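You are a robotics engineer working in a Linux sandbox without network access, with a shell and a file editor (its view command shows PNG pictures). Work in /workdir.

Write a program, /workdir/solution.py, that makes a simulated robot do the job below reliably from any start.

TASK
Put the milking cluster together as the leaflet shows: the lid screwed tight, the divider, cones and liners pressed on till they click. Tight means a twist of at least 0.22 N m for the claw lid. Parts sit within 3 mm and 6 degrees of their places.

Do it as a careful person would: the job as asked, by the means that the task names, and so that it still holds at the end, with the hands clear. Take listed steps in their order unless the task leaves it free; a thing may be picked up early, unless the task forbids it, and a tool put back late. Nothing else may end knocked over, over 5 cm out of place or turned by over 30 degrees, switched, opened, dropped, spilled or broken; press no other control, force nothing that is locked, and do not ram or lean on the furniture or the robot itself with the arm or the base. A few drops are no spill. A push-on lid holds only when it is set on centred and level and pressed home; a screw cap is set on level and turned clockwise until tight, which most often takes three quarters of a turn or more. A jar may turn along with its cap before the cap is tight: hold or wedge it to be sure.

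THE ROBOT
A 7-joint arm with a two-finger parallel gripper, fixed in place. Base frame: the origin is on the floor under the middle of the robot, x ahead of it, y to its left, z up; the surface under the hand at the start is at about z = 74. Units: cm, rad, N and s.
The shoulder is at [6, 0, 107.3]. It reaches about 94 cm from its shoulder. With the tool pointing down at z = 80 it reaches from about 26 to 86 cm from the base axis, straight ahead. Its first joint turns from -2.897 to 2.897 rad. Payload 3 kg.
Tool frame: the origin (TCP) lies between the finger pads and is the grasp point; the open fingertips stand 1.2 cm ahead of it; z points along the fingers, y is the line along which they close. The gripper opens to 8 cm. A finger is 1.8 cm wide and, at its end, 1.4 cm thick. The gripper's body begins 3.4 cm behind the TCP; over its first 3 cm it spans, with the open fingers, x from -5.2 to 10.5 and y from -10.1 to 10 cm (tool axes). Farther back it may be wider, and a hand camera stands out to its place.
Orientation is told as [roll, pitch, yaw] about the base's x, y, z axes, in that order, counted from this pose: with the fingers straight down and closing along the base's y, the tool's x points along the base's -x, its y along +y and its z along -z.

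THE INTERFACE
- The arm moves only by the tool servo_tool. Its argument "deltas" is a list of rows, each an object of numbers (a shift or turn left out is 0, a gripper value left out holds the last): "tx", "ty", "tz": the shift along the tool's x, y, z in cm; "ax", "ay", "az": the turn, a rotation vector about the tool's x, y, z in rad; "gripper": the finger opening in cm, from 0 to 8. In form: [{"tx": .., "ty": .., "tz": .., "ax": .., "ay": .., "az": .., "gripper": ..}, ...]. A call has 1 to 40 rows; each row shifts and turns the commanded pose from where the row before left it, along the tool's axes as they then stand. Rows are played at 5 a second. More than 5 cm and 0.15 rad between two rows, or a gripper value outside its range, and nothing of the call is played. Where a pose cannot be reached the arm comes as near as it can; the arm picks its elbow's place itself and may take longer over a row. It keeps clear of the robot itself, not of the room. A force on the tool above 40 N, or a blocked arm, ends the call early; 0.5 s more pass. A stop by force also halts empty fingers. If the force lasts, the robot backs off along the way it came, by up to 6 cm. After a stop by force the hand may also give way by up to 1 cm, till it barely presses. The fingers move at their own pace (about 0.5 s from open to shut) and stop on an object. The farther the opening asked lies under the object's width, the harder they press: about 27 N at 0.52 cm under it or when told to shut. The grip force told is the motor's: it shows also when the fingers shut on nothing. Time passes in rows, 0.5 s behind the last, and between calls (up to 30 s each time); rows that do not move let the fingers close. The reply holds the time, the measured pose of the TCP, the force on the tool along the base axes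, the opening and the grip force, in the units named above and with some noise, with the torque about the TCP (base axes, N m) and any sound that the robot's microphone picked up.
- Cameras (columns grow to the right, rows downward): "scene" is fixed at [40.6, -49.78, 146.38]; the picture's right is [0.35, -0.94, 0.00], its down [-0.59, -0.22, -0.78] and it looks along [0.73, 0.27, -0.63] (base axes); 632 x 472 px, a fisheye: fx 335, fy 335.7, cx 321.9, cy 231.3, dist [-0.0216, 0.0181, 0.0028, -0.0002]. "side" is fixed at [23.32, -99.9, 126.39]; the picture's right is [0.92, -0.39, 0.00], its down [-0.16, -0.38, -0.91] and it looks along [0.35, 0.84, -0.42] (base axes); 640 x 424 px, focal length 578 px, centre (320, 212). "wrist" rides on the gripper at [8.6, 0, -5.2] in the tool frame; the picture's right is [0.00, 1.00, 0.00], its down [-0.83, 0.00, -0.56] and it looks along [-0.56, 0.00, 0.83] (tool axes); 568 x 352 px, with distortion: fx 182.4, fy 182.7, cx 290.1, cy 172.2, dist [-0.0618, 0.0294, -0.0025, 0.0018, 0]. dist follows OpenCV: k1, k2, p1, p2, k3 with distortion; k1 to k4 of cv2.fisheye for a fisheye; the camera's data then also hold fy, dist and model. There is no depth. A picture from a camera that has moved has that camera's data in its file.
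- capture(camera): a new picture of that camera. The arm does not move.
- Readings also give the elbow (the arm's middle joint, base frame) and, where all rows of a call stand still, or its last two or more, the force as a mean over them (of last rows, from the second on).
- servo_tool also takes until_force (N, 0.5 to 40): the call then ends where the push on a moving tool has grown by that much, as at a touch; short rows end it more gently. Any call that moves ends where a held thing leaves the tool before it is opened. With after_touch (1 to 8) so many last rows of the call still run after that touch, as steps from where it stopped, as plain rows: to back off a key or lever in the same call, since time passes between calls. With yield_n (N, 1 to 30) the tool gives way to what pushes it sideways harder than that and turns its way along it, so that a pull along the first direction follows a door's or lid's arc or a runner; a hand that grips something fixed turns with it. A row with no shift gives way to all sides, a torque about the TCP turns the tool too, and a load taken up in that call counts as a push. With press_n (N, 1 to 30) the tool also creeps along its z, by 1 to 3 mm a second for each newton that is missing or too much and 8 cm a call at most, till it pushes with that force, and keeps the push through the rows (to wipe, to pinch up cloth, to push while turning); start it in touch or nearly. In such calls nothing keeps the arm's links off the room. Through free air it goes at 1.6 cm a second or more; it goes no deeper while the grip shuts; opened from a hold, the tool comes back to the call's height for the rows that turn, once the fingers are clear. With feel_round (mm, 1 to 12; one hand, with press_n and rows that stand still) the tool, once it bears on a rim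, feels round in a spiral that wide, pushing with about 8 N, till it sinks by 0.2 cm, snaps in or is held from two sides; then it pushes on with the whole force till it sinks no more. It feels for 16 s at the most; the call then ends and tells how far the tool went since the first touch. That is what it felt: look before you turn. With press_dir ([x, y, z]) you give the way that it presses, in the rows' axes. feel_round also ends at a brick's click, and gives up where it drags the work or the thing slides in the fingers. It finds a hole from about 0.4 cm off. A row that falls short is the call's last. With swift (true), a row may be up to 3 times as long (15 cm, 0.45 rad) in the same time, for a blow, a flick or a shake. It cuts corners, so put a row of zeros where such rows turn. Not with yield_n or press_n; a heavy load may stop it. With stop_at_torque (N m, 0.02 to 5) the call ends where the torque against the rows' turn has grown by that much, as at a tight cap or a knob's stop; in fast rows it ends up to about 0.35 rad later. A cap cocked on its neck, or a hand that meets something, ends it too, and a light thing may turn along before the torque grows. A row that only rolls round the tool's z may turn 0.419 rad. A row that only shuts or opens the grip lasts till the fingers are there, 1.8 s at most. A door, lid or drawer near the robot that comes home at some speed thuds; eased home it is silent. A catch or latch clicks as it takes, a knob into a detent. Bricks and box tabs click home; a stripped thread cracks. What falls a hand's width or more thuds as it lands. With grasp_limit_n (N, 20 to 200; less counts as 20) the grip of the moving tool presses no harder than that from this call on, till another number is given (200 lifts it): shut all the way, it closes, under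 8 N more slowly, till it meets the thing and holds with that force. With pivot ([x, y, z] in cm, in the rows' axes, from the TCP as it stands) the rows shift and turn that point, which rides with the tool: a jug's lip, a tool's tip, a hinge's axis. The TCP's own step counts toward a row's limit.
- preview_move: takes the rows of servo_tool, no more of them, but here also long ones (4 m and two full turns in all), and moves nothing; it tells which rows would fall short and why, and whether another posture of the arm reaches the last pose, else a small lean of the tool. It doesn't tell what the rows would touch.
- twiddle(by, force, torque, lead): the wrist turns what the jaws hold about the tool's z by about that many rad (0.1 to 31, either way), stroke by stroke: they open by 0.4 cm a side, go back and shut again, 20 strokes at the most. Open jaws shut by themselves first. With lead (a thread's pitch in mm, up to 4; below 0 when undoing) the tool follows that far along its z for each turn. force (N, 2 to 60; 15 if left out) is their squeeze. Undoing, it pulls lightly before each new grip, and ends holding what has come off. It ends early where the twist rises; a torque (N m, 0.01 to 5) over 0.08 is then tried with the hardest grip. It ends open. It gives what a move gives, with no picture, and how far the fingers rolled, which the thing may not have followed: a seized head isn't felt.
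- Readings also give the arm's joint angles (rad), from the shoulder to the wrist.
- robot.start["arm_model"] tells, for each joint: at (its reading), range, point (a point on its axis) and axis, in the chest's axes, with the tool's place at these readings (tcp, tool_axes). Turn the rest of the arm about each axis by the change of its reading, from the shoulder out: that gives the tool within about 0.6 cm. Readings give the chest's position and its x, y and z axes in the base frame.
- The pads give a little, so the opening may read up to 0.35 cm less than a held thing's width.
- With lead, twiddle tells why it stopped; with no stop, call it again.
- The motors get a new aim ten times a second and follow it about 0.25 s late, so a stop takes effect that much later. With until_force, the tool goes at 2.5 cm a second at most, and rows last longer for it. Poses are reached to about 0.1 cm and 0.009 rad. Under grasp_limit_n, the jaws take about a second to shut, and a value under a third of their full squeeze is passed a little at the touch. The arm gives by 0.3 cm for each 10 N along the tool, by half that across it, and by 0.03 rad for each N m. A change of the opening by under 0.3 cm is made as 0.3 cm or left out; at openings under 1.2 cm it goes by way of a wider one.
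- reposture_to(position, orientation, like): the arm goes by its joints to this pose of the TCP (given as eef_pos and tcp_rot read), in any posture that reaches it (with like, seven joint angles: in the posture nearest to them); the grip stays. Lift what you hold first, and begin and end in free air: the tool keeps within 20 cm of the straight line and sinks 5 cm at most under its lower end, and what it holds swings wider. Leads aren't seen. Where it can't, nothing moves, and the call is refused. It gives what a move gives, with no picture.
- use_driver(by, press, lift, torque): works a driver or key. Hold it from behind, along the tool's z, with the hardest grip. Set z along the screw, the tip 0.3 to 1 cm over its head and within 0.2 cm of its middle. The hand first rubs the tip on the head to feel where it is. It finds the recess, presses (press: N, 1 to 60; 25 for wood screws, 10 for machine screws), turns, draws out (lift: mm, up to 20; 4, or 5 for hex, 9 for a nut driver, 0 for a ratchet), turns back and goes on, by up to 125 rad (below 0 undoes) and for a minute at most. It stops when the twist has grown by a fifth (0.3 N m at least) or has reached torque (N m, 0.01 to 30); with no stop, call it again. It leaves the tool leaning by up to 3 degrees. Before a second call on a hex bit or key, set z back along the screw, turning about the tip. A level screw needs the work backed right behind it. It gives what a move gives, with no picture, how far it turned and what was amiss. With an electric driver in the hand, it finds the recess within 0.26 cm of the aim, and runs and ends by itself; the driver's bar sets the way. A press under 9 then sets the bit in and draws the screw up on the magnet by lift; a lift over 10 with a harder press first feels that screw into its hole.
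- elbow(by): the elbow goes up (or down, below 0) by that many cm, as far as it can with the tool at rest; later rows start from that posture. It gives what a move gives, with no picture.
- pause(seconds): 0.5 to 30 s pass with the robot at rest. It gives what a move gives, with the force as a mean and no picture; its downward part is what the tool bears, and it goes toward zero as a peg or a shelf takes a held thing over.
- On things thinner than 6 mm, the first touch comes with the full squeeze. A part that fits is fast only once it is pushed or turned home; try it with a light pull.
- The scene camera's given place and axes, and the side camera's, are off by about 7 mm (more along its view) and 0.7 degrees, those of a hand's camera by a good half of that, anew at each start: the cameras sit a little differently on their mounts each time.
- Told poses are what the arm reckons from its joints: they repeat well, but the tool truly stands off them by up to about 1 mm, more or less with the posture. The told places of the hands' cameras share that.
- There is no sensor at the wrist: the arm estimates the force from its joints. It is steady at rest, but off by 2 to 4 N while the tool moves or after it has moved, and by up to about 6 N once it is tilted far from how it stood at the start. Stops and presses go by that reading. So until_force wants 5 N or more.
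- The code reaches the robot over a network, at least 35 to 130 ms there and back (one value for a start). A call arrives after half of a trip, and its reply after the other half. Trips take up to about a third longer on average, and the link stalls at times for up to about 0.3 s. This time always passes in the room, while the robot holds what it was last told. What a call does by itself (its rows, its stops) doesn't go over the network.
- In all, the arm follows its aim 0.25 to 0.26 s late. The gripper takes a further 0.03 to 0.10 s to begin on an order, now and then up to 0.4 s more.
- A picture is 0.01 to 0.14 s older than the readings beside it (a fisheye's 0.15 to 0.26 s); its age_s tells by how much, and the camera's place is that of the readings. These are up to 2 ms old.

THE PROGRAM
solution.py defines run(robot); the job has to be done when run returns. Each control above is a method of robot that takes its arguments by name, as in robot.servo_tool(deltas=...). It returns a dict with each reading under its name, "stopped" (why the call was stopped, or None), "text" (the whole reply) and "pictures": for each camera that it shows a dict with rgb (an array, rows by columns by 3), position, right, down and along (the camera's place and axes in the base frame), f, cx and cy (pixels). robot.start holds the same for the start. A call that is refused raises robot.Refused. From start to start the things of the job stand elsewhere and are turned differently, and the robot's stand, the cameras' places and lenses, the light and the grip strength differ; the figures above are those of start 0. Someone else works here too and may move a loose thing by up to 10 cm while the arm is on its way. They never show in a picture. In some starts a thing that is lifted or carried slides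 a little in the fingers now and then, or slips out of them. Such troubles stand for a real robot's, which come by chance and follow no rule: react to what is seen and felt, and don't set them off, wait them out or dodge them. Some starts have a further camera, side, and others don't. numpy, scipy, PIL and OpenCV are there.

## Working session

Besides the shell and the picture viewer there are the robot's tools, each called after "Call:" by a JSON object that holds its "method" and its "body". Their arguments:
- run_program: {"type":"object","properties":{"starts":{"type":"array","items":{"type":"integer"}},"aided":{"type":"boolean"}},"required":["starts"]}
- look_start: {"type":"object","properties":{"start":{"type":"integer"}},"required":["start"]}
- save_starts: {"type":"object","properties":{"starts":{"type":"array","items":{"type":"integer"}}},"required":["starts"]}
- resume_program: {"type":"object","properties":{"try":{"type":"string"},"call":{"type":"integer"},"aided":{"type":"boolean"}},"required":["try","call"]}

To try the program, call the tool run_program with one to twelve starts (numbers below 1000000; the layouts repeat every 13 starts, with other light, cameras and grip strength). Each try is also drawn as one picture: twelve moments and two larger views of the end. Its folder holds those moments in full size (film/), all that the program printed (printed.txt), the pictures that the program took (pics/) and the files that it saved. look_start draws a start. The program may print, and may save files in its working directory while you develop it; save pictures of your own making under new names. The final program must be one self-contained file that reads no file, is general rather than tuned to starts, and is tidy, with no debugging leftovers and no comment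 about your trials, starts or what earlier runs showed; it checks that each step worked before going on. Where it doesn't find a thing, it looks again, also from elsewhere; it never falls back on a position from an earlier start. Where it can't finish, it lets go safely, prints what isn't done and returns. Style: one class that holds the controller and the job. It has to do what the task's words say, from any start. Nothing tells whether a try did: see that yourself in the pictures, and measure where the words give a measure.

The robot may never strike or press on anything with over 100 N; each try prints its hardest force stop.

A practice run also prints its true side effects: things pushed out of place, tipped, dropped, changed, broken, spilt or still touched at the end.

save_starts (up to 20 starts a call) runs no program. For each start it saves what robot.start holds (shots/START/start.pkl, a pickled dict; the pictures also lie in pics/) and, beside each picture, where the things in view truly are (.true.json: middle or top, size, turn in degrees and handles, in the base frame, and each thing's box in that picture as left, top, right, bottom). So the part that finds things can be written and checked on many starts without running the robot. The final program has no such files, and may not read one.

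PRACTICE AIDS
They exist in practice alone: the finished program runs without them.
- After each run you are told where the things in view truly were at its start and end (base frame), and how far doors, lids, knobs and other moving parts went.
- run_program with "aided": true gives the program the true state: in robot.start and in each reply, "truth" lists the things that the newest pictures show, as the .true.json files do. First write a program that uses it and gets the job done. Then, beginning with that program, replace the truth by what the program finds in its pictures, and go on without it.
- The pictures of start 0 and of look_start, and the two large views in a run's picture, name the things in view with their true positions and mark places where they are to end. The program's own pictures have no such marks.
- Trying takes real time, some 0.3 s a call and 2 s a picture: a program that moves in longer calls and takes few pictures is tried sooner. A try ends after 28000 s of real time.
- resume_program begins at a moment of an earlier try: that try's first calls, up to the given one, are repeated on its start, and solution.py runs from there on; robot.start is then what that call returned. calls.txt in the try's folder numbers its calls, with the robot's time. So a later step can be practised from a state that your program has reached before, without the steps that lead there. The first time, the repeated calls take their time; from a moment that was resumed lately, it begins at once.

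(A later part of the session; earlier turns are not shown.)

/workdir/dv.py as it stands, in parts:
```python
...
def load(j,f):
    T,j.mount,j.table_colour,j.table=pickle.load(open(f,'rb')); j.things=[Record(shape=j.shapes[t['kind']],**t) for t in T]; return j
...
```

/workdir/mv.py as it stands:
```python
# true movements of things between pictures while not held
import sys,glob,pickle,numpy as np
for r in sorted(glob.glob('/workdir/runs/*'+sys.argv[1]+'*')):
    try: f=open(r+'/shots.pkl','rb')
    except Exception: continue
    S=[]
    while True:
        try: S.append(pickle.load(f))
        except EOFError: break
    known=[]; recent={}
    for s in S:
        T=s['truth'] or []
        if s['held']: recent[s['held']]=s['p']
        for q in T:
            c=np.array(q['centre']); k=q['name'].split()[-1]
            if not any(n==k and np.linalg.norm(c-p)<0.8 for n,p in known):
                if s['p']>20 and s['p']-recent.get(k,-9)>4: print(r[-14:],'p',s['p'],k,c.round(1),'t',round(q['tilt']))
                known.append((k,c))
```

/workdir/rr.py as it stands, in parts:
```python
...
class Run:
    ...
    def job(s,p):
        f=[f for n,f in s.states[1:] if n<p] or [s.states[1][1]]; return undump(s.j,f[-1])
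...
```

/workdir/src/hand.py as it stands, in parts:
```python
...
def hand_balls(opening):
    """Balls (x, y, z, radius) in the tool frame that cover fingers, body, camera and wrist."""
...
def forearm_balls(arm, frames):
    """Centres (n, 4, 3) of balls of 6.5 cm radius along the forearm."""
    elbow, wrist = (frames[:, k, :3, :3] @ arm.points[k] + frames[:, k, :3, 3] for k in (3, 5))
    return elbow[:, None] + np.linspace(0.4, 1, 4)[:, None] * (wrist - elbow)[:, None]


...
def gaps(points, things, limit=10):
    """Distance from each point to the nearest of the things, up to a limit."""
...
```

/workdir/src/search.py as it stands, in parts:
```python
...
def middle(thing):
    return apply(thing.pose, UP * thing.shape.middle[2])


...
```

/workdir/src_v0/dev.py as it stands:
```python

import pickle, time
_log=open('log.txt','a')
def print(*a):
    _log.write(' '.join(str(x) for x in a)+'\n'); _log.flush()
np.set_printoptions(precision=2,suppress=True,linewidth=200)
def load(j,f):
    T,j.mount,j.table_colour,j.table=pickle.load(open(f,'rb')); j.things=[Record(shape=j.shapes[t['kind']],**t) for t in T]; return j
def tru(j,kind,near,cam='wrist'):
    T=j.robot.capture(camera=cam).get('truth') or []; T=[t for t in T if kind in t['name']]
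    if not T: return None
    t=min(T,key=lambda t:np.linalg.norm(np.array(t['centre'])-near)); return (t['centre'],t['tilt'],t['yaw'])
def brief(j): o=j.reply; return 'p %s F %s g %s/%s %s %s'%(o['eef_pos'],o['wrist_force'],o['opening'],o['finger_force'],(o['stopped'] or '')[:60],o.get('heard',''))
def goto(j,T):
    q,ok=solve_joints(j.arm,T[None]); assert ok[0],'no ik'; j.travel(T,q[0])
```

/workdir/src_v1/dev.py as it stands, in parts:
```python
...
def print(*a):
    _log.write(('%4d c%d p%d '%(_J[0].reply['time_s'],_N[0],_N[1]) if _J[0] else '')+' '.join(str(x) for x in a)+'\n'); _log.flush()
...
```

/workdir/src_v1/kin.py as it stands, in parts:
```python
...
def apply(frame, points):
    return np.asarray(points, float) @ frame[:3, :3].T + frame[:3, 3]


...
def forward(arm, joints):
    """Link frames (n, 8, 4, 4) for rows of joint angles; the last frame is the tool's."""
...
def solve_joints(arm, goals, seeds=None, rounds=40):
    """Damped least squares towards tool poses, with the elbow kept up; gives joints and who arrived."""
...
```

```bash
cd /workdir; cat src/parts.py src/search.py src/hand.py; cat rr.py pv.py
```

```text
# ---------------------------------------------------------------- the parts

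SPIGOTS = [np.array([x, y, 0]) * 6.4 for x, y in ((1, 1), (1, -1), (-1, 1), (-1, -1))]
DIAGONALS = [unit(spigot) for spigot in SPIGOTS]
LINER = [(0, 0), (0.85, 0), (1.27, 1), (1.41, 5.8), (1.8, 6.1), (1.8, 7), (2.7, 7), (2.7, 9.3), (2.33, 9.7), (1.05, 9.7),
         (1.05, 7), (0, 7)]


def claw_pieces():
    pieces = [block((-8.8, -8.8, 0), (8.8, 8.8, 0.45)),
              turned([(0, 0.45), (2.2, 0.45), (2.2, 2.3), (2.85, 3.3), (2.85, 4.5), (2.47, 4.5), (2.47, 5.5),
                      (2.22, 5.5), (2.22, 3.3), (1.2, 2.2), (0, 2.2)], facets=32),
              rod((-2.5, 0, 1.67), (-8, 0, 1.67), 0.65)]
    pieces += [turned([(0, 3.55), (1.28, 3.55), (1.28, 4.05), (0.6, 4.05), (0.6, 5.5), (0.5, 5.6), (0, 5.6)],
                      pose(spigot)) for spigot in SPIGOTS]
    hose = ((2.3, 3.0), (5.5, 1.2), (8.0, 1.2), (9.05, 2.2), (9.05, 3.5))
    for way in DIAGONALS:
        path = [way * r + UP * z for r, z in hose]
        pieces += [rod(start, end, 0.65) for start, end in zip(path, path[1:])]
    return pieces


def make_shapes():
    arc = np.linspace(0, np.pi, 9)
    shapes = {
        'ball': [turned(np.c_[np.sin(arc).round(6), 1 - np.cos(arc)], facets=16)],
        'seal': [turned([(2.55, 0), (2.95, 0), (2.95, 0.4), (2.55, 0.4)], facets=32)],
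        'lid': [turned([(0, 1.8), (2.6, 1.8), (2.6, 0), (3, 0), (3, 1.8), (2.2, 2.7), (0.9, 3.05), (0.48, 3.05),
                        (0.48, 4), (0, 4)])],
        'divider': [turned([(0, 0), (1.3, 0), (1.3, 2.2), (0, 2.2)])]
        + [rod(way * 1.2 + UP * 0.75, way * 2.2 + UP * 0.75, 0.27) for way in DIAGONALS],
        'cone': [turned([(0.6, 0), (1.15, 0), (1.15, 2.22), (1.8, 2.22), (1.8, 2.5), (1.37, 2.5), (1.37, 4.3),
                         (0.6, 4.3)])],
        'shell': [turned([(1.5, 0), (1.86, 0), (1.86, 2.3), (2.14, 2.6), (2.14, 11.8), (1.81, 11.8), (1.81, 2.6),
                          (1.5, 2.3)]), rod((2.0, 0, 4.6), (3.1, 0, 3.85), 0.27)],
        'liner': [turned(LINER)]}
    shapes = {kind: make_shape(pieces) for kind, pieces in shapes.items()}
    shapes['claw'] = make_shape(claw_pieces(), drawn=7)
    shapes['board'] = make_shape(
        [block((-4.9, -13.9, 0), (4.9, 13.9, 0.8)), turned([(0.6, 0.8), (1, 0.8), (1, 1.1), (0.6, 1.1)], pose((0, 1.43, 0)))]
        + [block((-3.45, y - 0.3, 0.8), (3.45, y + 0.3, 1.6)) for y in (7.16, 10.76)], spacing=1)
    shapes['rack'] = make_shape(
        [block((-3.45, -16.5, 7.55), (3.45, 16.5, 7.95)), block((-4.4, -16.5, 0), (4.4, 16.5, 0.35))]
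        + [block((-3.45, y, 0.35), (3.45, y + 0.35, 7.55)) for y in (-16.5, 16.15)]
        + [turned([(0, 7.6), (1.85, 7.6), (1.85, 7.96), (0, 7.96)], pose((0, 8.46 * k, 0)), 12)
           for k in (-1.5, -0.5, 0.5, 1.5)], spacing=1)
    sheet = pose((-9.6, 0, 0.3), turn((0, 0.51, 0)))
    shapes['leaflet'] = make_shape(
        [block((0, -21, 0), (0.25, 21, 30), sheet), block((-9.5, -21, 0), (9.6, 21, 0.25)),
         block((0, -20.6, 0.6), (2.6, 20.6, 29.6), sheet)], spacing=1.5, cell=0.4, drawn=2)
    return shapes


# For each kind: how many there are, its colour, into how many headings a full turn is cut, and the ways it
# may rest as (tilt in degrees, height of the cross-section by which it is recognised).
KINDS = {'claw': (1, 'slate', 72, [(0, 0.3)]),
         'rack': (1, None, 72, [(0, 7.8)]),
         'leaflet': (1, 'pale', 72, [(0, 0.15)]),
         'board': (1, 'pale', 72, [(0, 0.6)]),
         'shell': (4, 'dark', 1, [(0, 11.6), (-90, 2.1), (180, 11.6)]),
         'liner': (4, 'dark', 1, [(77, 1.9), (0, 8.8), (180, 1.5)]),
         'lid': (1, 'blue', 1, [(0, 1.5), (146, 2.5)]),
         'cone': (4, 'amber', 1, [(0, 2.8), (75, 1.6), (105, 1.7), (180, 1.5)]),
         'seal': (1, 'red', 1, [(0, 0.2), (100, 5.4)]),
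         'ball': (1, 'orange', 1, [(0, 1.0)]),
         'divider': (1, 'dark', 1, [(0, 1.6), (180, 0.8), (109, 1.5), (56, 1.5)])}
FIXTURES = ('claw', 'rack', 'leaflet', 'board')
NIPPLES = {'shell': 2 * np.pi, 'divider': np.pi / 2}
SHELVES = (0.45, 0.8, 1.6)

# The leaflet's steps in their order. Each has its places on the claw and the height of the part's foot there; above
# that, the heights at which it meets its mate and at which the hand lets go; and how many degrees the hand may lean.
STEPS = {kind: Record(places=SPIGOTS if KINDS[kind][0] == 4 else [np.zeros(3)], home=home, entry=entry, let_go=let_go,
                      lean=lean)
         for kind, home, entry, let_go, lean in (('ball', 2.2, 3.3, 3.3, 40), ('seal', 4.5, 1.0, 1.35, 48),
                                                 ('lid', 4.9, 0.6, 0, 0), ('divider', 7.9, 1.0, 0, 16),
                                                 ('cone', 4.0, 1.6, 0, 16), ('shell', 6.5, 1.8, 0, 24),
                                                 ('liner', 11.3, 7.0, 3.2, 96))}


# ---------------------------------------------------------------- finding things

FLAT = np.array([1, 1, 1e-4, 1e-5, 1e-5, 0.3])
LOOSE = np.array([1, 1, 1, 0.3, 0.3, 0.3])
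ROUND = np.array([1, 1, 1, 1e-5, 1e-5, 1e-5])
LEVEL = np.array([1, 1, 1e-4, 1e-5, 1e-5, 1e-5])
IN_REACH = (30, 108, -76, 76)


def table_colour(views, height):
    grid = np.stack(np.meshgrid(np.arange(42, 90, 2), np.arange(-45, 45, 2), height), -1).reshape(-1, 3)
    pixels = [project(view, grid) for view in views]
    return np.median(np.vstack([sample(view.rgb, at)[sample(view.free, at) > 0.99] for view, at in zip(views, pixels)]), 0)


def colour_share(rgb, colour, table):
    """How well each pixel has the named colour, judged against the table top's."""
    tones = np.log((rgb + 12) / (table + 12))
    light, red, blue = tones[..., 1], tones[..., 0] - tones[..., 1], tones[..., 2] - tones[..., 1]
    cool = blue - red
    margins = {'amber': (-0.3 - blue, 0.06 - red - 0.6 * blue),
               'orange': (-0.2 - blue, red + 0.6 * blue + 0.05),
               'red': (red + 0.45 * blue - 0.1, blue + 0.15),
               'blue': (cool - 0.66,),
               'slate': (cool - 0.41, 0.68 - cool),
               'pale': (cool - 0.13, 0.45 - cool, (light + 0.4) / 3),
               'dark': (-0.15 - light / 3, 0.43 - cool, np.maximum(cool - 0.1, -0.4 - light / 3))}
    return np.clip(0.5 + np.min(margins[colour], 0) / 0.08, 0, 1).astype(np.float32)


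def edge_directions(image, faint):
    """Edges as doubled-angle vectors, of length near 1 where they are clear."""
    along, across = (np.atleast_3d(cv2.Sobel(image, cv2.CV_32F, *order)) / 8 for order in ((1, 0), (0, 1)))
    vectors = np.dstack([(along ** 2 - across ** 2).sum(2), 2 * (along * across).sum(2)])
    return vectors / ((along ** 2 + across ** 2).sum(2, keepdims=True) + faint ** 2)


def plane_evidence(views, grid, colour, table):
    """The colour and the edges that the views agree on in a level grid of points."""
    total, count = np.zeros(grid.shape[:2] + (3,), np.float32), np.full(grid.shape[:2], 0.1, np.float32)
    for view in views:
        pixels = project(view, grid)
        sight = view.camera[:3, 3] - grid
        weight = cv2.erode(sample(view.free, pixels), None) * np.maximum(unit(sight)[..., 2], 0) ** 3
        total[..., 1:] += weight[..., None] * edge_directions(sample(cv2.blur(view.tone, (2, 2)), pixels), 0.35)
        if colour:
            total[..., 0] += weight * sample(colour_share(view.rgb, colour, table), pixels)
        count += weight
    return total / count[..., None]


def resting(shape, tilt, heading):
    """The shape's pose when it rests so, with its middle over the origin."""
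    rotation = turn(UP * heading) @ turn((0, np.radians(tilt), 0))
    middle = UP * shape.middle[2] @ rotation.T
    return pose((-middle[0], -middle[1], -(shape.points @ rotation[2]).min()), rotation)


def section_kernel(shape, rest, height, cell, solid):
    """What plane_evidence should look like round a thing that rests so."""
    steps = np.arange(-int(shape.reach / cell) - 4, int(shape.reach / cell) + 5) * cell
    plane = np.stack(np.broadcast_arrays(steps[:, None], steps[None], height), -1)
    inside = distance(shape, apply(inverse(rest), plane)) < 0.08
    filled = ndimage.binary_fill_holes(inside) if solid else inside
    around = ndimage.binary_dilation(filled, iterations=3) & ~ndimage.binary_dilation(filled)
    edges = edge_directions(cv2.GaussianBlur(inside.astype(np.float32), None, 0.8), 0.2)
    return np.dstack([filled / filled.sum() - 0.6 * around / around.sum(),
                      edges / np.linalg.norm(edges, axis=2).sum()]).astype(np.float32)


def proposals(kind, shape, rests, views, area, floors, table, cell=0.4):
    """Likely poses of such a thing within the area (x0, x1, y0, y1), the best first."""
    xs, ys = np.arange(area[0], area[1], cell), np.arange(area[2], area[3], cell)
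    found = []
    for tilt, height in rests:
        count = KINDS[kind][2] if tilt % 180 == 0 else 24
        colour = 'pale' if (kind, tilt) == ('shell', -90) else KINDS[kind][1]
        poses = [resting(shape, tilt, 2 * np.pi * k / count) for k in range(count)]
        kernels = [section_kernel(shape, rest, height, cell, kind != 'seal') for rest in poses]
        for floor in floors:
            grid = np.stack(np.broadcast_arrays(xs[:, None], ys[None], floor + height), -1)
            layers = cv2.split(plane_evidence(views, grid, colour, table))
            scores = np.array([sum(cv2.filter2D(layer, -1, kernel[..., k], borderType=cv2.BORDER_CONSTANT)
                                   for k, layer in enumerate(layers)) for kernel in kernels])
            best = scores.max(0)
            for i, j in np.argwhere((best == ndimage.maximum_filter(best, 7)) & (best > 0.15)):
                found.append((best[i, j], pose((xs[i], ys[j], floor)) @ poses[scores[:, i, j].argmax()]))
    return sorted(found, key=lambda entry: -entry[0])


class Thing:
    """Something on the table. A part has a `seat` once it is on the claw, and is `fast` once it is fully home."""

    def __init__(self, kind, shape, where, seat=None):
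        self.kind, self.shape, self.pose, self.seat, self.fast = kind, shape, where, seat, False
        self.slack, self.doubtful = LOOSE, False
        self.edges = self.tint = self.belief = self.merit = self.nipples = 0.0
        self.moves = self.failures = self.presses = 0


def middle(thing):
    return apply(thing.pose, UP * thing.shape.middle[2])


def flipped(thing):
    return thing.pose @ pose(2 * UP * thing.shape.middle[2], turn((np.pi, 0, 0)))


def tilt_of(frame):
    return np.degrees(np.arccos(np.clip(frame[2, 2], -1, 1)))


def yaw_of(frame):
    return np.arctan2(frame[1, 0] - frame[0, 1], frame[0, 0] + frame[1, 1])


def clash(thing, other):
    """Whether two things claim the same space."""
    apart = np.linalg.norm(middle(thing) - middle(other))
    if apart > thing.shape.reach + other.shape.reach:
        return False
    return (thing.kind == other.kind and apart < 1.8) or any(
        distance(a.shape, apply(inverse(a.pose) @ b.pose, np.vstack([b.shape.points[::3], b.shape.middle]))).min() < -0.8
        for a, b in ((thing, other), (other, thing)))


def judge(lines, table):
    """Notes in the thing how well its fitted outlines lie on edges and enclose the right colour, from 0 to 1."""
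    thing = lines[0].thing
    points, rim = np.vstack([line.points for line in lines]), np.concatenate([line.rim & ~line.nipple for line in lines])
    agree = np.concatenate([np.minimum(2 * line.clear, 1) * (np.abs(edge_rows(line)[0]) < 0.9) for line in lines])
    thing.edges = agree[rim].sum() / (rim.sum() + (150 if thing.kind in FIXTURES else 4))
    if thing.kind == 'shell':  # seen from above, its sides mirror the table and only the bore stands out
        bore = (points[:, 2] > 11.7) & (np.hypot(points[:, 0], points[:, 1]) < 1.9)
        thing.edges = max(thing.edges, (thing.edges + agree[bore].sum() / (bore.sum() + 2)) / 2)
    thing.tint = thing.edges
    if rim.any() and thing.kind not in (*FIXTURES, 'shell'):
        depth = 0.6 if thing.kind == 'seal' else 2
        inside = np.concatenate([sample(line.view.rgb, line.pixels - depth * line.normals)[line.rim & ~line.nipple]
                                 for line in lines])
        thing.tint = colour_share(inside, KINDS[thing.kind][1], table).sum() / (len(inside) + 1)
    thing.belief = np.sqrt(thing.edges * thing.tint)
    return thing.belief


def in_sight(thing):
    """Whether a thing that was expected in a close view is there, in spite of shade and glare."""
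    return thing.edges > (0.2 if thing.kind == 'divider' or thing.tint > 0.5 else 0.38) and thing.tint > 0.12


def sits_on(thing, seat):
    """Whether a part is over its seat and about level, however high."""
    return np.linalg.norm((middle(thing) - seat[:3, 3])[:2]) < 0.7 and tilt_of(thing.pose) < (25 if thing.kind == 'seal' else 12)


def twist_of(thing):
    """By how much a part with nipples is turned from how it should sit."""
    return wrapped(yaw_of(inverse(thing.seat) @ thing.pose), NIPPLES[thing.kind])


def turn_to_nipples(thing, views, others):
    """Turns a thing about its axis to where its nipples show best; gives how clearly they show there."""
    start, marks = thing.pose, []
    poses = [start @ pose(0, turn(UP * angle)) for angle in np.arange(0, NIPPLES[thing.kind], 0.07)]
    for thing.pose in poses:
        lines = [find_edges(outline(thing, view, others, thing.shape.piece > 0), 2) for view in views]
        marks.append(sum((line.clear * np.exp(-(line.shift / 1.3) ** 2) - 0.25)[line.rim].sum() for line in lines))
    thing.pose = poses[np.argmax(marks)]
    return max(marks)


# ---------------------------------------------------------------- the hand

CAMERA = np.array([8.6, 0, -5.2])
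CAMERA_LEAN = 0.596
FINGERTIP = 1.2
HOVER = 8


def leaning(yaw, lean=0.0):
    """The tool pointing down, turned by yaw and leaning by lean away from its camera."""
    return turn(UP * yaw) @ turn((0, -lean, 0)) @ TOOL_DOWN


def viewpoint(point, azimuth, tilt, away):
    """The tool pose from which the camera looks at a point, tilted from straight down towards the azimuth."""
    along = np.array([np.sin(tilt) * np.cos(azimuth), np.sin(tilt) * np.sin(azimuth), -np.cos(tilt)])
    rotation = leaning(azimuth, tilt - CAMERA_LEAN)
    return pose(point - away * along - rotation @ CAMERA, rotation)


def hand_balls(opening):
    """Balls (x, y, z, radius) in the tool frame that cover fingers, body, camera and wrist."""
    balls = [(0, y, z, 2.5) for y in np.linspace(-7.9, 7.9, 7) for z in (-5.5, -7.6)]
    balls += [(8.7, 0, -5.5, 2.5), (6.2, 0, -6.8, 1.4), (4, 0, -8, 1.4), (0, 7, -13, 2.8)]
    balls += [(0, 0, z, 5) for z in range(-12, -30, -4)]
    gap = opening / 2
    for side in (-1, 1):
        balls += [(0, side * 9, -4.6, 1.6), (-4, side, -5.4, 1.8), (-4, side, -7.2, 1.8),
                  (0, side * (gap + 1.1), -1.6, 1), (0, side * (gap + 1.5), -2.8, 1.3)]
        balls += [(x, side * (gap + y), 0.9, 0.3) for x in (-0.6, 0.6) for y in (0.3, 1.1)]
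        balls += [(x, side * (gap + 0.7), z, 0.7) for x in (-0.25, 0.25) for z in (0.4, -0.6)]
    return np.array(balls)


def forearm_balls(arm, frames):
    """Centres (n, 4, 3) of balls of 6.5 cm radius along the forearm."""
    elbow, wrist = (frames[:, k, :3, :3] @ arm.points[k] + frames[:, k, :3, 3] for k in (3, 5))
    return elbow[:, None] + np.linspace(0.4, 1, 4)[:, None] * (wrist - elbow)[:, None]


def carried(frames, points):
    """Points, fixed in each of many frames, as an (n, m, 3) array."""
    return points @ frames[:, :3, :3].transpose(0, 2, 1) + frames[:, None, :3, 3]


def gaps(points, things, limit=10):
    """Distance from each point to the nearest of the things, up to a limit."""
    nearest = np.full(points.shape[:-1], float(limit))
    for thing in things:
        local = apply(inverse(thing.pose), points)
        near = ((local > thing.shape.low - limit) & (local < thing.shape.high + limit)).all(-1)
        nearest[near] = np.minimum(nearest[near], distance(thing.shape, local[near]))
    return nearest


# Grips of each kind: height of the grip point, its distance from the axis, the width there, how far it lies
# ahead of the TCP, by how many degrees the jaws are twisted from square, and a cost. From ROUGH on, a grip
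# only serves to bring the thing to a handier place.
ROUGH = 2
GRIPS = {'ball': [(1.0, 0, 2.0, 0.4, 0, 0), (1.0, 0, 2.0, 0.7, 0, 0.5)],
         'seal': [(0.2, side * 2.75, 0.4, depth, 0, cost) for side in (-1, 1) for depth, cost in ((0.75, 0), (1.1, 1))]
         + [(0.2, 0, 0.4, 2.75, 90, 2)],
         'lid': [(1.0, 0, 6.0, 0.4, 0, 0), (1.1, 0, 6.0, 0.8, 0, 0.6)],
         'divider': [(1.7, 0, 2.6, 0.7, 0, 0), (2.0, 0, 2.6, 0.8, 0, 1), (1.1, 0, 2.6, 0.4, 0, 2)],
         'cone': [(3.5, 0, 2.74, 0.42, 0, 0), (3.6, 0, 2.74, 0.7, 0, 0.5), (2.35, 0, 3.6, 0.3, 0, 2), (2.15, 0, 4.3, 0.6, 90, 4)],
         'shell': [(10.3, 0, 4.28, 0, 0, 0), (10.6, 0, 4.28, 0.6, 0, 0.5), (6.8, 0, 4.28, 0, 0, 2), (1.4, 0, 3.72, 0, 0, 3)],
         'liner': [(8.3, 0, 5.4, 0, 0, 0), (8.3, 0, 5.4, 0.7, 0, 0.4), (8.3, 0, 5.2, 1.9, 0, 4.5), (4.4, 0, 2.8, 0.6, 0, 2)]
         + [(8.3, 0, 5.9, depth, twist, 1.8 + 1.3 * depth) for twist in (-35, -18, 18, 35) for depth in (0.5, 1.6)]
         + [(8.35, 0, 2.7 + abs(twist - 90) / 20, 3.15, twist, 3 + abs(twist - 90) / 20) for twist in (75, 90, 105)]}


def grasps_of(thing, exact):
    """Ways to take a thing with the fingers pointing more or less down.

    `hold` is the tool's pose in the thing's frame; a round thing's frame is taken to be turned to suit the grasp."""
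    most = STEPS[thing.kind].lean if exact else 176
    angles = np.array([(yaw, lean) for yaw in range(0, 360, 10) for lean in range(-most, most + 1, 8)])
    spins, leans = (Rotation.from_euler('ZY', angles * keep, degrees=True).as_matrix() for keep in ((1, 0), (0, -1)))
    grasps = []
    for height, offset, width, depth, twist, cost in GRIPS[thing.kind]:
        for (yaw, lean), spin, leant in zip(angles, spins, leans) if cost < ROUGH or not exact else ():
            if thing.pose[2, :3] @ spin @ leant[:, 2] > 0.5 and (twist < 60 or abs(abs(lean) - 90) < (20 if depth > 2 else 5)):
                over_flange = 0.015 * abs(lean) * (thing.kind == 'cone' and abs(lean) < 30 and cost < ROUGH)
                hold = backed(pose((0, offset, height + over_flange), leant @ TOOL_DOWN @ turn(UP * np.radians(twist))), depth)
                unseen = {'shell': np.cos(np.radians(yaw)) > -0.5, 'liner': lean < 0}.get(thing.kind, 0)
                grasps.append(Record(tool=thing.pose @ pose(0, spin) @ hold, width=width, depth=depth, rough=cost >= ROUGH,
                                     hold=pose(0, spin) @ hold if thing.kind in NIPPLES else hold,
                                     cost=cost + 0.8 * exact * unseen))
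    return grasps


def spun(frame, count):
    """A frame in so many even turns about its own axis."""
    return np.array([frame @ pose(0, turn(UP * 2 * np.pi * k / count)) for k in range(count)])


def backed(tools, length):
    """Tool poses drawn back along their own axis."""
    return tools @ pose(-length * UP)


def raised(frames, height):
    return pose(height * UP) @ frames
exec(open('/workdir/dv.py').read())
exec(open('/workdir/src/dev.py').read().replace("_log=open('log.txt','a')","_log=sys.stdout"))
class Run:
    def __init__(s,name):
        s.d=sorted(glob.glob('/workdir/runs/*'+name))[-1]; s.shots={}; f=open(s.d+'/shots.pkl','rb')
        while True:
            try: x=pickle.load(f); s.shots[x['p']]=x
            except EOFError: break
        s.pics=sorted(glob.glob(s.d+'/pics/*wrist.png'),key=lambda n:int(os.path.basename(n).split('_')[0]))
        s.states=[(pickle.load(open(f,'rb'))['N'][1],f) for f in sorted(glob.glob(s.d+'/state*.pkl'))]
        s.log=open(s.d+'/log.txt').read().splitlines(); s.j=newjob()
    def job(s,p):
        f=[f for n,f in s.states[1:] if n<p] or [s.states[1][1]]; return undump(s.j,f[-1])
    def view(s,p):
        x=s.shots[p]; v=make_view(pic(s.pics[p]),x['tool'],x['opening']); mount_camera([v],s.j.mount); return v
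import sys,glob,cv2,numpy as np,os
r=sorted(glob.glob('/workdir/runs/*'+sys.argv[1]+'*'))[-1]; f=sorted(glob.glob(r+'/pics/*wrist.png'),key=lambda s:int(os.path.basename(s).split('_')[0]))
crop=os.environ.get('CROP'); ims=[]
for i in map(int,sys.argv[2:]):
    im=cv2.imread(f[i])
    if crop: im=cv2.resize(im[60:290,175:405],None,fx=float(crop),fy=float(crop),interpolation=cv2.INTER_CUBIC)
    cv2.putText(im,str(i),(4,18),0,.6,(0,0,255),2); ims.append(im)
c=int(os.environ.get('COLS',3)); h,w=ims[0].shape[:2]; M=np.zeros((h*((len(ims)+c-1)//c),w*c,3),np.uint8)
for i,im in enumerate(ims): M[i//c*h:i//c*h+h,i%c*w:i%c*w+w]=im
cv2.imwrite('/workdir/v/a.png',M)
```

```bash
cd /workdir; grep -n "TROUBLE\|HEARD\|END\|Not done\|assembled\|STOP" runs/031_start62/log.txt | cut -c1-180 | head -14; python mv.py 031_start62 | head -12 | cut -c1-200; n=$(grep -n TROUBLE runs/031_start62/log.txt | head -1 | cut -d: -f1); sed -n "$((n-8)),$((n+3))p" runs/031_start62/log.txt | cut -c1-200
```

```text
163: 683 c511 p62   HEARD thud
164: 685 c511 p62 TROUBLE the cone slipped out [70.25 40.61 74.  ] p [70.25, 40.61, 93.51] F [1.1, -0.4, 0.8] g 0.0/27.7 the held thing left the tool; the commanded pose is now the
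176: 931 c668 p103 TROUBLE a cone is nowhere to be seen [67.08  7.04 76.8 ] p [65.72, 2.96, 97.65] F [-1.3, 0.3, 0.6] g 8.0/0.1   
190:1185 c817 p142 TROUBLE a cone is nowhere to be seen [67.08  7.04 76.8 ] p [65.03, 3.26, 97.63] F [-0.2, 1.0, 0.3] g 8.0/0.0   
200:1437 c966 p181 TROUBLE a cone is nowhere to be seen [67.08  7.04 76.8 ] p [65.69, 2.91, 97.69] F [-0.2, 1.4, 1.2] g 8.0/0.2   
208:1663 c1107 p218 TROUBLE a cone is nowhere to be seen [67.08  7.04 76.8 ] p [63.52, 4.63, 97.64] F [1.7, 1.7, 0.0] g 8.0/0.0   
212:1729 c1130 p223 TROUBLE no cone can be taken [74.27  0.95 76.6 ] p [73.85, -2.98, 88.17] F [-0.4, -0.1, 0.8] g 8.0/0.0   
231:1832 c1201 p234 TROUBLE the shell slipped out [ 67.18 -24.73  74.  ] p [67.18, -24.73, 89.29] F [0.5, -0.3, -1.2] g 0.0/24.8 stopped in row 5: the held thing left the tool; the
288:2162 c1431 p266 TROUBLE the cone is not where it was [72.99 -1.64 76.6 ] p [73.72, -8.13, 81.51] F [1.2, 0.2, -0.3] g 5.6/0.1   
307:2487 c1613 p313 TROUBLE a cone is nowhere to be seen [67.08  7.04 76.8 ] p [58.07, 11.55, 87.66] F [-0.7, 0.3, -0.1] g 8.0/0.0   
311:2527 c1636 p318 TROUBLE no cone can be taken [74.28  0.88 76.6 ] p [73.75, -3.0, 88.14] F [-0.1, 0.1, 0.5] g 8.0/0.1   
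324:2707 c1746 p345 TROUBLE the cone is not where it was [73.62 -3.49 76.15] p [72.93, -5.77, 85.85] F [0.0, 0.0, 0.2] g 4.8/0.0   
343:3035 c1932 p392 TROUBLE a cone is nowhere to be seen [67.08  7.04 76.8 ] p [56.69, 12.03, 87.73] F [0.5, 1.7, 0.8] g 8.0/0.1   
363:3392 c2114 p438 TROUBLE a cone is nowhere to be seen [67.08  7.04 76.8 ] p [71.97, 17.2, 88.78] F [1.4, 0.3, 1.0] g 8.0/0.1   
 647 c480 p59     push [-9.45 -0.97 24.04] p [60.63, 13.49, 81.9] F [-8.4, -0.7, 24.4] g 2.6/36.0  snap
 653 c485 p60   inspect cone [60.63 13.54 79.88] t3 y90 e0.70 c0.85 m1.31 [-0.05  0.1  -0.27] | true-est [-0.03 -0.14  0.32] tilt 0 yaw -42
 653 c485 p60 plan cone [66.13 54.03 76.15] t0 y0 e0.86 c0.87 m1.24 seat cost 0.2 w2.7 d0.4 lean8 tilt8 []
 660 c491 p61   track cone [66.11 54.06 76.15] t0 y0 e0.68 c0.98 m1.24 shift 0.04 turn 0.0 | true-est [-0.01 -0.06 -0.05] tilt 0 yaw -52
 668 c497 p62   track cone [66.12 54.05 76.15] t0 y0 e0.72 c0.98 m1.24 shift 0.01 turn 0.0 | true-est [-0.02 -0.05 -0.05] tilt 0 yaw -52
 679 c507 p62   gripped p [66.1, 53.98, 78.03] F [0.6, -0.4, 0.0] g 2.62/36.1  
 683 c510 p62   lifted [-1.73 -1.    8.  ] p [64.39, 52.9, 86.05] F [1.2, 0.7, -0.1] g 2.62/35.7  
 683 c511 p62   HEARD thud
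 685 c511 p62 TROUBLE the cone slipped out [70.25 40.61 74.  ] p [70.25, 40.61, 93.51] F [1.1, -0.4, 0.8] g 0.0/27.7 the held thing left the tool; the commanded pose is now the measured o thud 
 702 c526 p65   on seat? cone [60.89  1.81 81.  ] t21 y-179 e0.51 c0.00 m0.00
 783 c589 p82   on seat? cone [60.78  0.67 79.82] t1 y180 e0.24 c0.00 m0.00
 783 c589 p82   found cone [72.83 -3.35 77.1 ] t8 y-12 e0.76 c0.95 m1.02
```

```bash
cd /workdir; sed -n 345,372p runs/031_start52/log.txt | cut -c1-260; python mv.py 031_start52 | tail -8 | cut -c1-200; sed -n 56,66p runs/031_start53/log.txt | cut -c1-300
```

```text
1512 c1156 p136   pressed 0.08 True
1516 c1159 p137   inspect liner [60.54 -1.47 90.  ] t3 y30 e0.89 c0.97 m1.22 [-0.1   0.23 -0.15] | true-est [ 0.06 -0.13  0.2 ] tilt 0 yaw 78
1516 c1159 p137 plan liner [ 88.42 -33.39  76.12] t77 y-108 e0.68 c0.94 m1.10 spare cost 6.6 w2.7 d3.1 lean88 tilt41 ['rack']
1516 c1159 p137 clear rack [ 78.06 -37.58  77.98] t0 y-0 e0.58 c0.58 m0.81
1516 c1159 p137 rack [ 78.06 -37.58  74.  ] [ 63.06 -37.54  74.  ] [0.  0.  8.1]
1532 c1166 p137   gripped p [78.0, -37.56, 82.03] F [-7.8, 2.8, 3.5] g 7.0/34.1  
1542 c1169 p137   slid p [63.18, -37.42, 82.02] F [0.5, 1.3, -12.9] g 7.0/33.9  
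1564 c1186 p140 plan liner [ 88.46 -33.34  76.13] t77 y-107 e0.82 c0.91 m1.10 spare cost 6.8 w2.7 d3.1 lean88 tilt41 []
1573 c1192 p141   track liner [ 88.42 -33.43  76.13] t77 y-107 e0.84 c0.90 m1.10 shift 0.10 turn -0.2 | true-est [-0.02  0.13  0.07] tilt 79 yaw 29
1575 c1193 p141 TROUBLE the hand did not get to its place [ 83.68 -34.64  81.97] p [81.52, -33.94, 86.38] F [0.1, 0.6, 0.0] g 4.69/0.0 stopped in row 1: the arm was blocked (forearm on something outside);   
1595 c1209 p144 plan liner [ 88.46 -33.34  76.13] t77 y-107 e0.82 c0.93 m1.10 spare cost 6.9 w2.7 d3.1 lean88 tilt40 []
1605 c1215 p145   track liner [ 88.41 -33.42  76.13] t77 y-107 e0.85 c0.91 m1.10 shift 0.10 turn -0.2 | true-est [-0.01  0.12  0.07] tilt 79 yaw 29
1606 c1216 p145 TROUBLE the hand did not get to its place [ 83.68 -34.61  81.99] p [81.57, -33.99, 85.74] F [0.1, 0.6, 0.8] g 4.69/0.1 stopped in row 1: the arm was blocked (forearm on something outside);   
1632 c1238 p150   confirm liner [ 88.46 -33.35  76.13] t77 y-107 e0.69 c0.92 m0.87 | true-est [-0.06  0.05  0.07] tilt 79 yaw 29 [(77, 0.87), (77, 0.86), (0, 0.32), (180, 0.35)]
1632 c1238 p150 plan liner [ 88.46 -33.35  76.13] t77 y-107 e0.69 c0.92 m0.87 spare cost 6.9 w2.7 d3.1 lean-88 tilt40 []
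1642 c1243 p151   track liner [ 88.65 -33.3   76.13] t77 y-108 e0.75 c0.92 m0.87 shift 0.20 turn -0.0 | true-est [-0.25  0.    0.07] tilt 79 yaw 29
1643 c1244 p151 TROUBLE the hand did not get to its place [ 83.98 -34.52  82.02] p [82.21, -33.71, 84.75] F [-1.2, 0.2, -0.5] g 4.69/0.1 stopped in row 2: the arm was blocked; the commanded pose is now the m  
1667 c1265 p156   confirm liner [ 88.47 -33.33  76.13] t77 y-108 e0.77 c0.94 m0.92 | true-est [-0.07  0.03  0.07] tilt 79 yaw 29 [(77, 0.92), (77, 0.92), (0, 0.34), (180, 0.45)]
1667 c1265 p156 plan liner [ 88.47 -33.33  76.13] t77 y-108 e0.77 c0.94 m0.92 spare cost 7.2 w2.7 d3.1 lean88 tilt39 []
1680 c1272 p157   track liner [ 88.41 -33.41  76.13] t77 y-108 e0.88 c0.90 m0.92 shift 0.10 turn 0.2 | true-est [-0.01  0.11  0.07] tilt 79 yaw 29
1687 c1278 p158   track liner [ 88.39 -33.42  76.13] t77 y-108 e0.79 c0.95 m0.92 shift 0.02 turn -0.1 | true-est [0.01 0.12 0.07] tilt 79 yaw 29
1695 c1284 p158   gripped p [85.68, -35.72, 79.33] F [-0.1, 0.4, 1.0] g 1.8/30.2  
1697 c1285 p158   lifted [0. 0. 8.] p [85.68, -35.72, 87.37] F [-0.7, 1.2, -1.2] g 1.8/31.2  
1706 c1291 p159   hold liner e0.12 [ 0.55 -0.   -0.7 ] across 0.51 [ 0.5 -2.9 -0.3] | true-est [0.06 0.03 0.21] tilt 82 yaw -59
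1719 c1301 p161   set down liner [59.59 23.34 76.13] t77 y-155 e0.87 c0.97 m0.92 | true-est [-0.09  0.06 -0.03] tilt 77 yaw -56
1719 c1301 p161 plan liner [59.59 23.34 76.13] t77 y-155 e0.87 c0.97 m0.92 seat cost 1.7 w5.4 d0.7 lean48 tilt34 []
1727 c1308 p162   track liner [59.62 23.28 76.13] t77 y-155 e0.84 c0.98 m0.92 shift 0.07 turn -0.1 | true-est [-0.12  0.12 -0.03] tilt 77 yaw -56
1734 c1314 p163   track liner [59.61 23.28 76.13] t77 y-155 e0.88 c0.94 m0.92 shift 0.01 turn 0.1 | true-est [-0.11  0.12 -0.03] tilt 77 yaw -56
 310 c210 p33   pressed 0.03 True
 334 c228 p36   inspect seal [67.07 -7.92 78.75] t0 y15 e0.67 c0.83 m1.31 [0.04 0.03 0.05] | true-est [-0.07 -0.08 -0.05] tilt 0 yaw -165
 334 c228 p36 plan lid [92.04 21.47 76.  ] t0 y-0 e0.74 c0.85 m1.17 spare cost 8.0 w6.0 d0.8 lean-48 tilt48 []
 342 c234 p37   track lid [92.   21.44 76.  ] t0 y-0 e0.74 c0.92 m1.17 shift 0.04 turn -0.0 | true-est [-0.   -0.04 -0.  ] tilt 0 yaw -101
 349 c240 p38   track lid [91.99 21.42 76.  ] t0 y-0 e0.69 c0.99 m1.17 shift 0.03 turn -0.0 | true-est [ 0.01 -0.02 -0.  ] tilt 0 yaw -101
 354 c244 p38 TROUBLE the hand did not get to its place [91.4  21.52 75.64] p [92.06, 21.51, 77.16] F [4.0, -2.1, -2.6] g 8.0/0.1 stopped in row 1: the arm was blocked (forearm on something outside);   
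 373 c259 p41 plan lid [92.06 21.47 76.  ] t0 y0 e0.86 c0.86 m1.17 spare cost 7.9 w6.0 d0.8 lean-40 tilt40 []
 380 c265 p42   track lid [92.01 21.45 76.  ] t0 y0 e0.74 c0.99 m1.17 shift 0.06 turn -0.0 | true-est [-0.01 -0.05 -0.  ] tilt 0 yaw -101
 387 c271 p43   track lid [92.05 21.44 76.  ] t0 y0 e0.67 c0.92 m1.17 shift 0.04 turn -0.0 | true-est [-0.05 -0.04 -0.  ] tilt 0 yaw -101
 394 c277 p43   gripped p [91.5, 21.43, 75.74] F [2.4, -0.6, -0.8] g 5.77/37.5  
 396 c278 p43   lifted [0. 0. 8.] p [91.49, 21.46, 83.77] F [2.2, -0.9, -1.4] g 5.77/38.1  
```

```bash
cd /workdir; ls runs/031_start52 | grep -v state | head; grep -n "^119[0-4]\|^ *119[0-4]" runs/031_start52/calls.txt | cut -c1-400; grep -h "arm was blocked" runs/*/log.txt | cut -c1-250 | head -20; grep -l "arm was blocked" runs/*/log.txt; cat dv.py | head -30; python - <<'E'
import pickle
s=pickle.load(open('shots/0/start.pkl','rb')); print(s['arm_model'])
E
```

```text
calls.txt
film
film.png
log.txt
pics
printed.txt
shots.pkl
solution.py
1190:1190 1572.8 s reposture_to
1191:1191 1573.9 s pause
1192:1192 1574.0 s capture
1193:1193 1575.0 s servo_tool
1194:1194 1576.2 s servo_tool
2038 c1672 p315 TROUBLE the arm was blocked; the commanded pose is now the measured one [60.68 26.47 85.87] p [60.68, 26.47, 85.87] F [-2.0, -4.2, -1.1] g 5.27/0.0 the arm was blocked; the commanded pose is now the measured one 
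1880 c1382 p164 TROUBLE the hand did not get to its place [ 83.   -38.03  79.71] p [82.68, -37.86, 80.35] F [0.2, 0.2, -1.1] g 8.0/0.1 stopped in row 4: the arm was blocked (forearm on something outside);  
1575 c1193 p141 TROUBLE the hand did not get to its place [ 83.68 -34.64  81.97] p [81.52, -33.94, 86.38] F [0.1, 0.6, 0.0] g 4.69/0.0 stopped in row 1: the arm was blocked (forearm on something outside);   
1606 c1216 p145 TROUBLE the hand did not get to its place [ 83.68 -34.61  81.99] p [81.57, -33.99, 85.74] F [0.1, 0.6, 0.8] g 4.69/0.1 stopped in row 1: the arm was blocked (forearm on something outside);   
1643 c1244 p151 TROUBLE the hand did not get to its place [ 83.98 -34.52  82.02] p [82.21, -33.71, 84.75] F [-1.2, 0.2, -0.5] g 4.69/0.1 stopped in row 2: the arm was blocked; the commanded pose is now the m  
 354 c244 p38 TROUBLE the hand did not get to its place [91.4  21.52 75.64] p [92.06, 21.51, 77.16] F [4.0, -2.1, -2.6] g 8.0/0.1 stopped in row 1: the arm was blocked (forearm on something outside);   
runs/025_start0/log.txt
runs/027_start32/log.txt
runs/031_start52/log.txt
runs/031_start53/log.txt
exec(open('/workdir/off.py').read())
exec(open('/workdir/src/hand.py').read()); exec(''.join(l for f in sorted(glob.glob('/workdir/src/job*.py')) for l in open(f) if 'claw = Thing' not in l or '# dbg' not in l))
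def newjob(s=3): return ClusterAssembly(Record(start=pickle.load(open(f'/workdir/shots/{s}/start.pkl','rb'))))
def save(j,f): pickle.dump(([{k:v for k,v in vars(t).items() if k!='shape'} for t in j.things],j.mount,j.table_colour,j.table),open(f,'wb'))
def load(j,f):
    T,j.mount,j.table_colour,j.table=pickle.load(open(f,'rb')); j.things=[Record(shape=j.shapes[t['kind']],**t) for t in T]; return j
def vs_truth(t,TR):
    c=apply(t.pose,t.shape.middle if t.kind=='shell' else UP*t.shape.middle[2]); Q=[q for q in TR if t.kind==q['name'].split()[-1]]
    if not Q: return '(%.1f %.1f %.0f)'%(*c[:2],np.degrees(yaw_of(t.pose)))
    q=min(Q,key=lambda q:np.linalg.norm(c-q['centre'])); o='e%.1f t%.0f/%d'%(np.linalg.norm(c-q['centre']),tilt_of(t.pose),q['tilt'])
    if t.kind in NIPPLES: o+=' y%.0f n%.0f'%(np.degrees(wrapped(yaw_of(t.pose)-np.radians(q['yaw']-90),NIPPLES[t.kind])),t.nipples)
    return o
COL={'claw':(120,90,60),'rack':(160,160,160),'leaflet':(200,200,120),'board':(230,230,230),'shell':(90,160,90),'liner':(0,0,0),'lid':(255,120,0),'cone':(0,170,255),'seal':(0,0,255),'ball':(0,90,255),'divider':(120,0,120)}
def topmap(j,box=(45,100,-62,10),k=7,tag='',balls=None):
    im=np.full((int((box[1]-box[0])*k),int((box[3]-box[2])*k),3),(170,205,225),np.uint8); px=lambda p:np.c_[(box[3]-p[:,1])*k,(box[1]-p[:,0])*k].astype(int)
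    for r in (80,85,90): cv2.circle(im,tuple(px(np.array([[6.,0]]))[0].tolist()),int(r*k),(140,170,190),1)
    for t in j.things:
        for q in px(apply(t.pose,t.shape.points)): cv2.circle(im,tuple(q.tolist()),1,COL[t.kind],-1)
    if balls is not None:
        for q,r in zip(px(balls),balls[:,3]): cv2.circle(im,tuple(q.tolist()),int(r*k),(0,0,200),1)
    cv2.putText(im,tag,(4,18),0,.7,(0,0,255),2); cv2.rectangle(im,(0,0),im.shape[1::-1],(0,0,0),2); return im
{'at': [-0.48991, -0.70756, -0.18762, 2.64505, -0.13003, 1.19869, -0.58486], 'range': [[-2.86234, 2.86234], [-1.72788, 1.72788], [-2.86234, 2.86234], [0.10472, 3.03687], [-2.86234, 2.86234], [-0.57596, 3.12414], [-3.64774, 2.07694]], 'point': [[6.0, 0.0, 0.0], [6.0, 0.0, 0.0], [-12.12, 9.66, 24.01], [-7.41, 5.41, 29.28], [24.29, -16.89, 22.92], [24.29, -16.89, 22.92], [31.62, -21.75, 12.22]], 'axis': [[0.0, 0.0, 1.0], [0.4705, 0.8824, 0.0], [-0.5735, 0.3058, 0.76], [0.5873, 0.8002, 0.1212], [0.7763, -0.5146, -0.364], [0.5526, 0.8334, 0.0004], [-0.0002, 0.0006, -1.0]], 'slides': [False, False, False, False, False, False, False], 'tcp': [31.62, -21.74, 2.22], 'tool_axes': [[-1.0, 0.0007, 0.0002], [0.0007, 1.0, 0.0006], [-0.0002, 0.0006, -1.0]]}
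```

View /workdir/runs/031_start52/film.png

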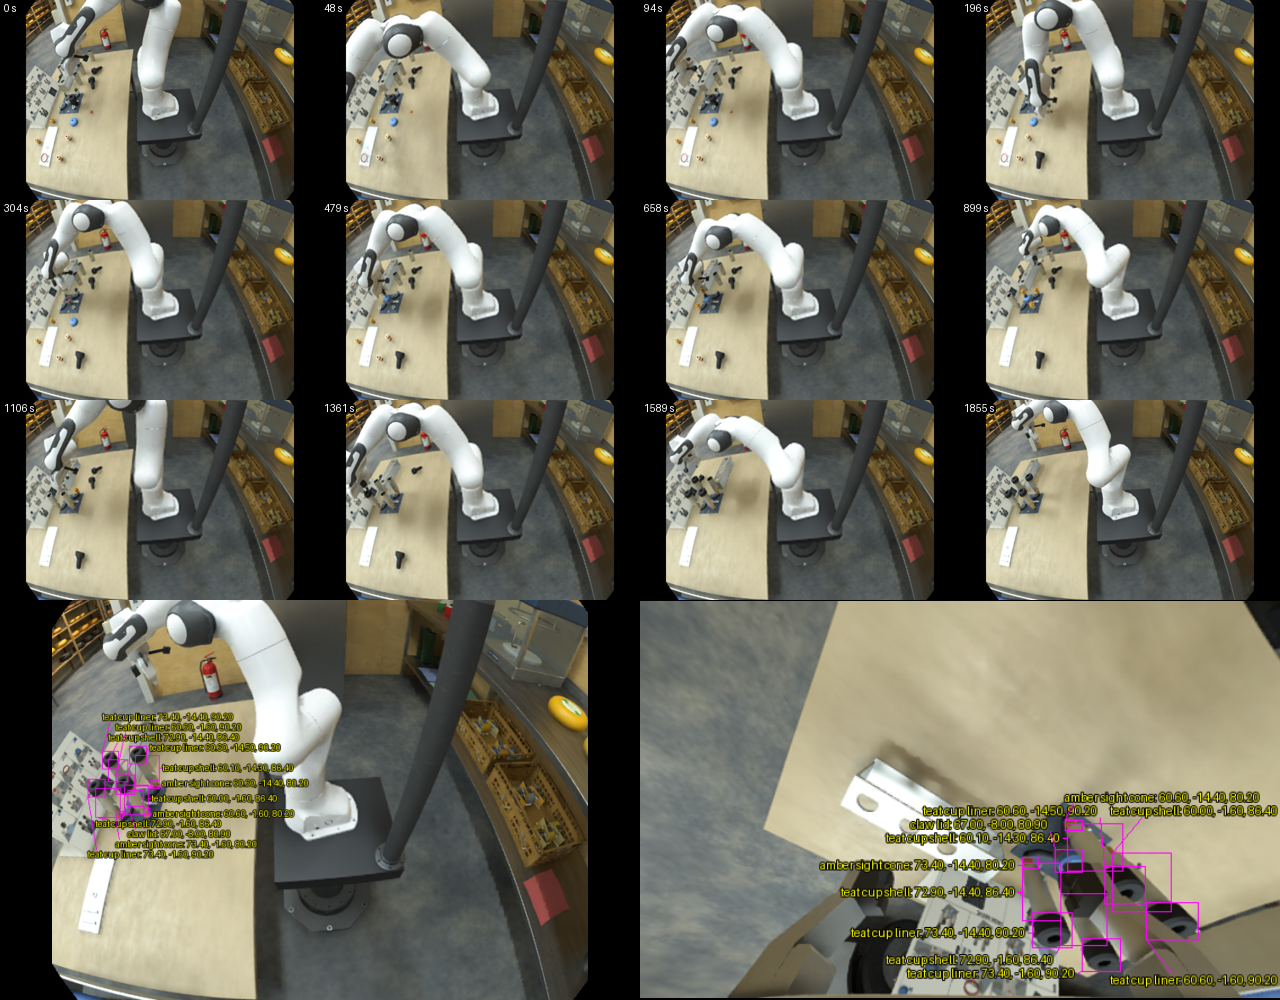

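```bash
cd /workdir; cat > e.py <<'E'
exec(open('rr.py').read())
for name,p,tcp in (('031_start52',141,(81.52,-33.94,86.38)),('031_start52',151,(82.21,-33.71,84.75)),('031_start53',38,(92.06,21.51,77.16))):
    R=Run(name); j=R.job(p+1); T=R.shots[p]['tool'].copy(); T[:3,3]=tcp
    q,ok=solve_joints(j.arm,T[None]); fr=forward(j.arm,q); print(name,q,ok)
    fb=forearm_balls(j.arm,fr)[0]; print(fb)
    ax=fr[0,4,:3,:3]@j.arm.axes[5]; print('axis6',ax)
    for t in j.things:
        g=gaps(fb,[t],30).min()-6.5
        l=[gaps(fb[-1:]+s*8.5*ax,[t],30).min()-4.6 for s in (1,-1)]
        hb=hand_balls(5); h=gaps(apply(T,hb[:,:3]),[t],30)-hb[:,3]
        if min(g,*l,h.min())<7: print('  ',t.kind,middle(t),'fore %.1f lump %.1f %.1f hand %.1f'%(g,*l,h.min()),hb[h.argmin()])
E
python e.py 2>&1 | cut -c1-200
```

```text
031_start52 [[-0.39  0.95 -0.07  1.44 -0.21  0.03 -3.15]] [ True]
[[ 45.49 -17.95 109.87]
 [ 51.23 -20.85 105.36]
 [ 56.97 -23.75 100.85]
 [ 62.71 -26.65  96.34]]
axis6 [ 0.26  0.94 -0.2 ]
   shell [ 73.42 -14.51  86.4 ] fore 6.1 lump 1.7 16.0 hand 5.4 [ 0.  -7.9 -7.6  2.5]
   shell [ 60.62 -14.5   86.4 ] fore 3.8 lump -0.8 13.7 hand 9.9 [  0.   0. -20.   5.]
   liner [ 73.42 -14.51  90.15] fore 5.5 lump 1.5 15.3 hand 5.1 [ 0.  -7.9 -7.6  2.5]
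   liner [ 88.46 -33.34  76.13] fore 22.2 lump 24.5 25.0 hand 6.4 [-0.6 -2.8  0.9  0.3]
031_start52 [[-0.39  1.   -0.06  1.38 -0.24  0.05  0.02]] [ True]
[[ 46.13 -18.02 108.47]
 [ 51.93 -20.9  104.01]
 [ 57.73 -23.77  99.56]
 [ 63.53 -26.65  95.11]]
axis6 [ 0.24  0.95 -0.21]
   rack [ 63.22 -37.47  77.98] fore 6.4 lump 6.7 10.1 hand 2.4 [ 8.7  0.  -5.5  2.5]
   leaflet [95.52 -8.15 87.02] fore 18.6 lump 18.3 23.0 hand 6.0 [-0.6  3.6  0.9  0.3]
   shell [ 73.42 -14.51  86.4 ] fore 5.4 lump 1.0 15.4 hand 3.7 [  0.    7.  -13.    2.8]
   shell [ 60.62 -14.5   86.4 ] fore 3.1 lump -0.7 13.5 hand 9.5 [  0.   0. -24.   5.]
   liner [ 73.42 -14.51  90.15] fore 4.9 lump 0.9 14.8 hand 3.2 [  0.    7.  -13.    2.8]
   liner [ 88.46 -33.35  76.13] fore 20.9 lump 23.3 23.5 hand 5.1 [0.6 2.8 0.9 0.3]
   cone [ 60.62 -14.5   80.15] fore 9.1 lump 6.8 17.8 hand 14.8 [ 8.7  0.  -5.5  2.5]
031_start53 [[ 0.29  1.5  -0.14  0.62 -0.76  0.35 -2.  ]] [ True]
[[51.48 11.64 96.15]
 [58.69 13.36 93.54]
 [65.89 15.09 90.93]
 [73.1  16.81 88.31]]
axis6 [-0.53  0.51 -0.68]
   leaflet [ 95.17 -10.03  87.02] fore 8.7 lump 14.5 9.1 hand 1.1 [ 0.   9.  -4.6  1.6]
   board [78.01 21.04 74.8 ] fore 6.0 lump 3.2 13.6 hand 1.5 [-4.   1.  -5.4  1.8]
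   lid [92.04 21.47 76.  ] fore 12.3 lump 16.1 15.5 hand -0.2 [-0.6  2.8  0.9  0.3]
   cone [64.96 21.   76.15] fore 5.0 lump -0.1 14.8 hand 10.6 [  0.   0. -20.   5.]
   cone [67.82 12.55 76.15] fore 4.0 lump 2.8 12.4 hand 10.7 [  0.    7.  -13.    2.8]
   cone [57.16 22.77 76.15] fore 8.3 lump 5.5 20.3 hand 15.7 [  0.   0. -24.   5.]
```

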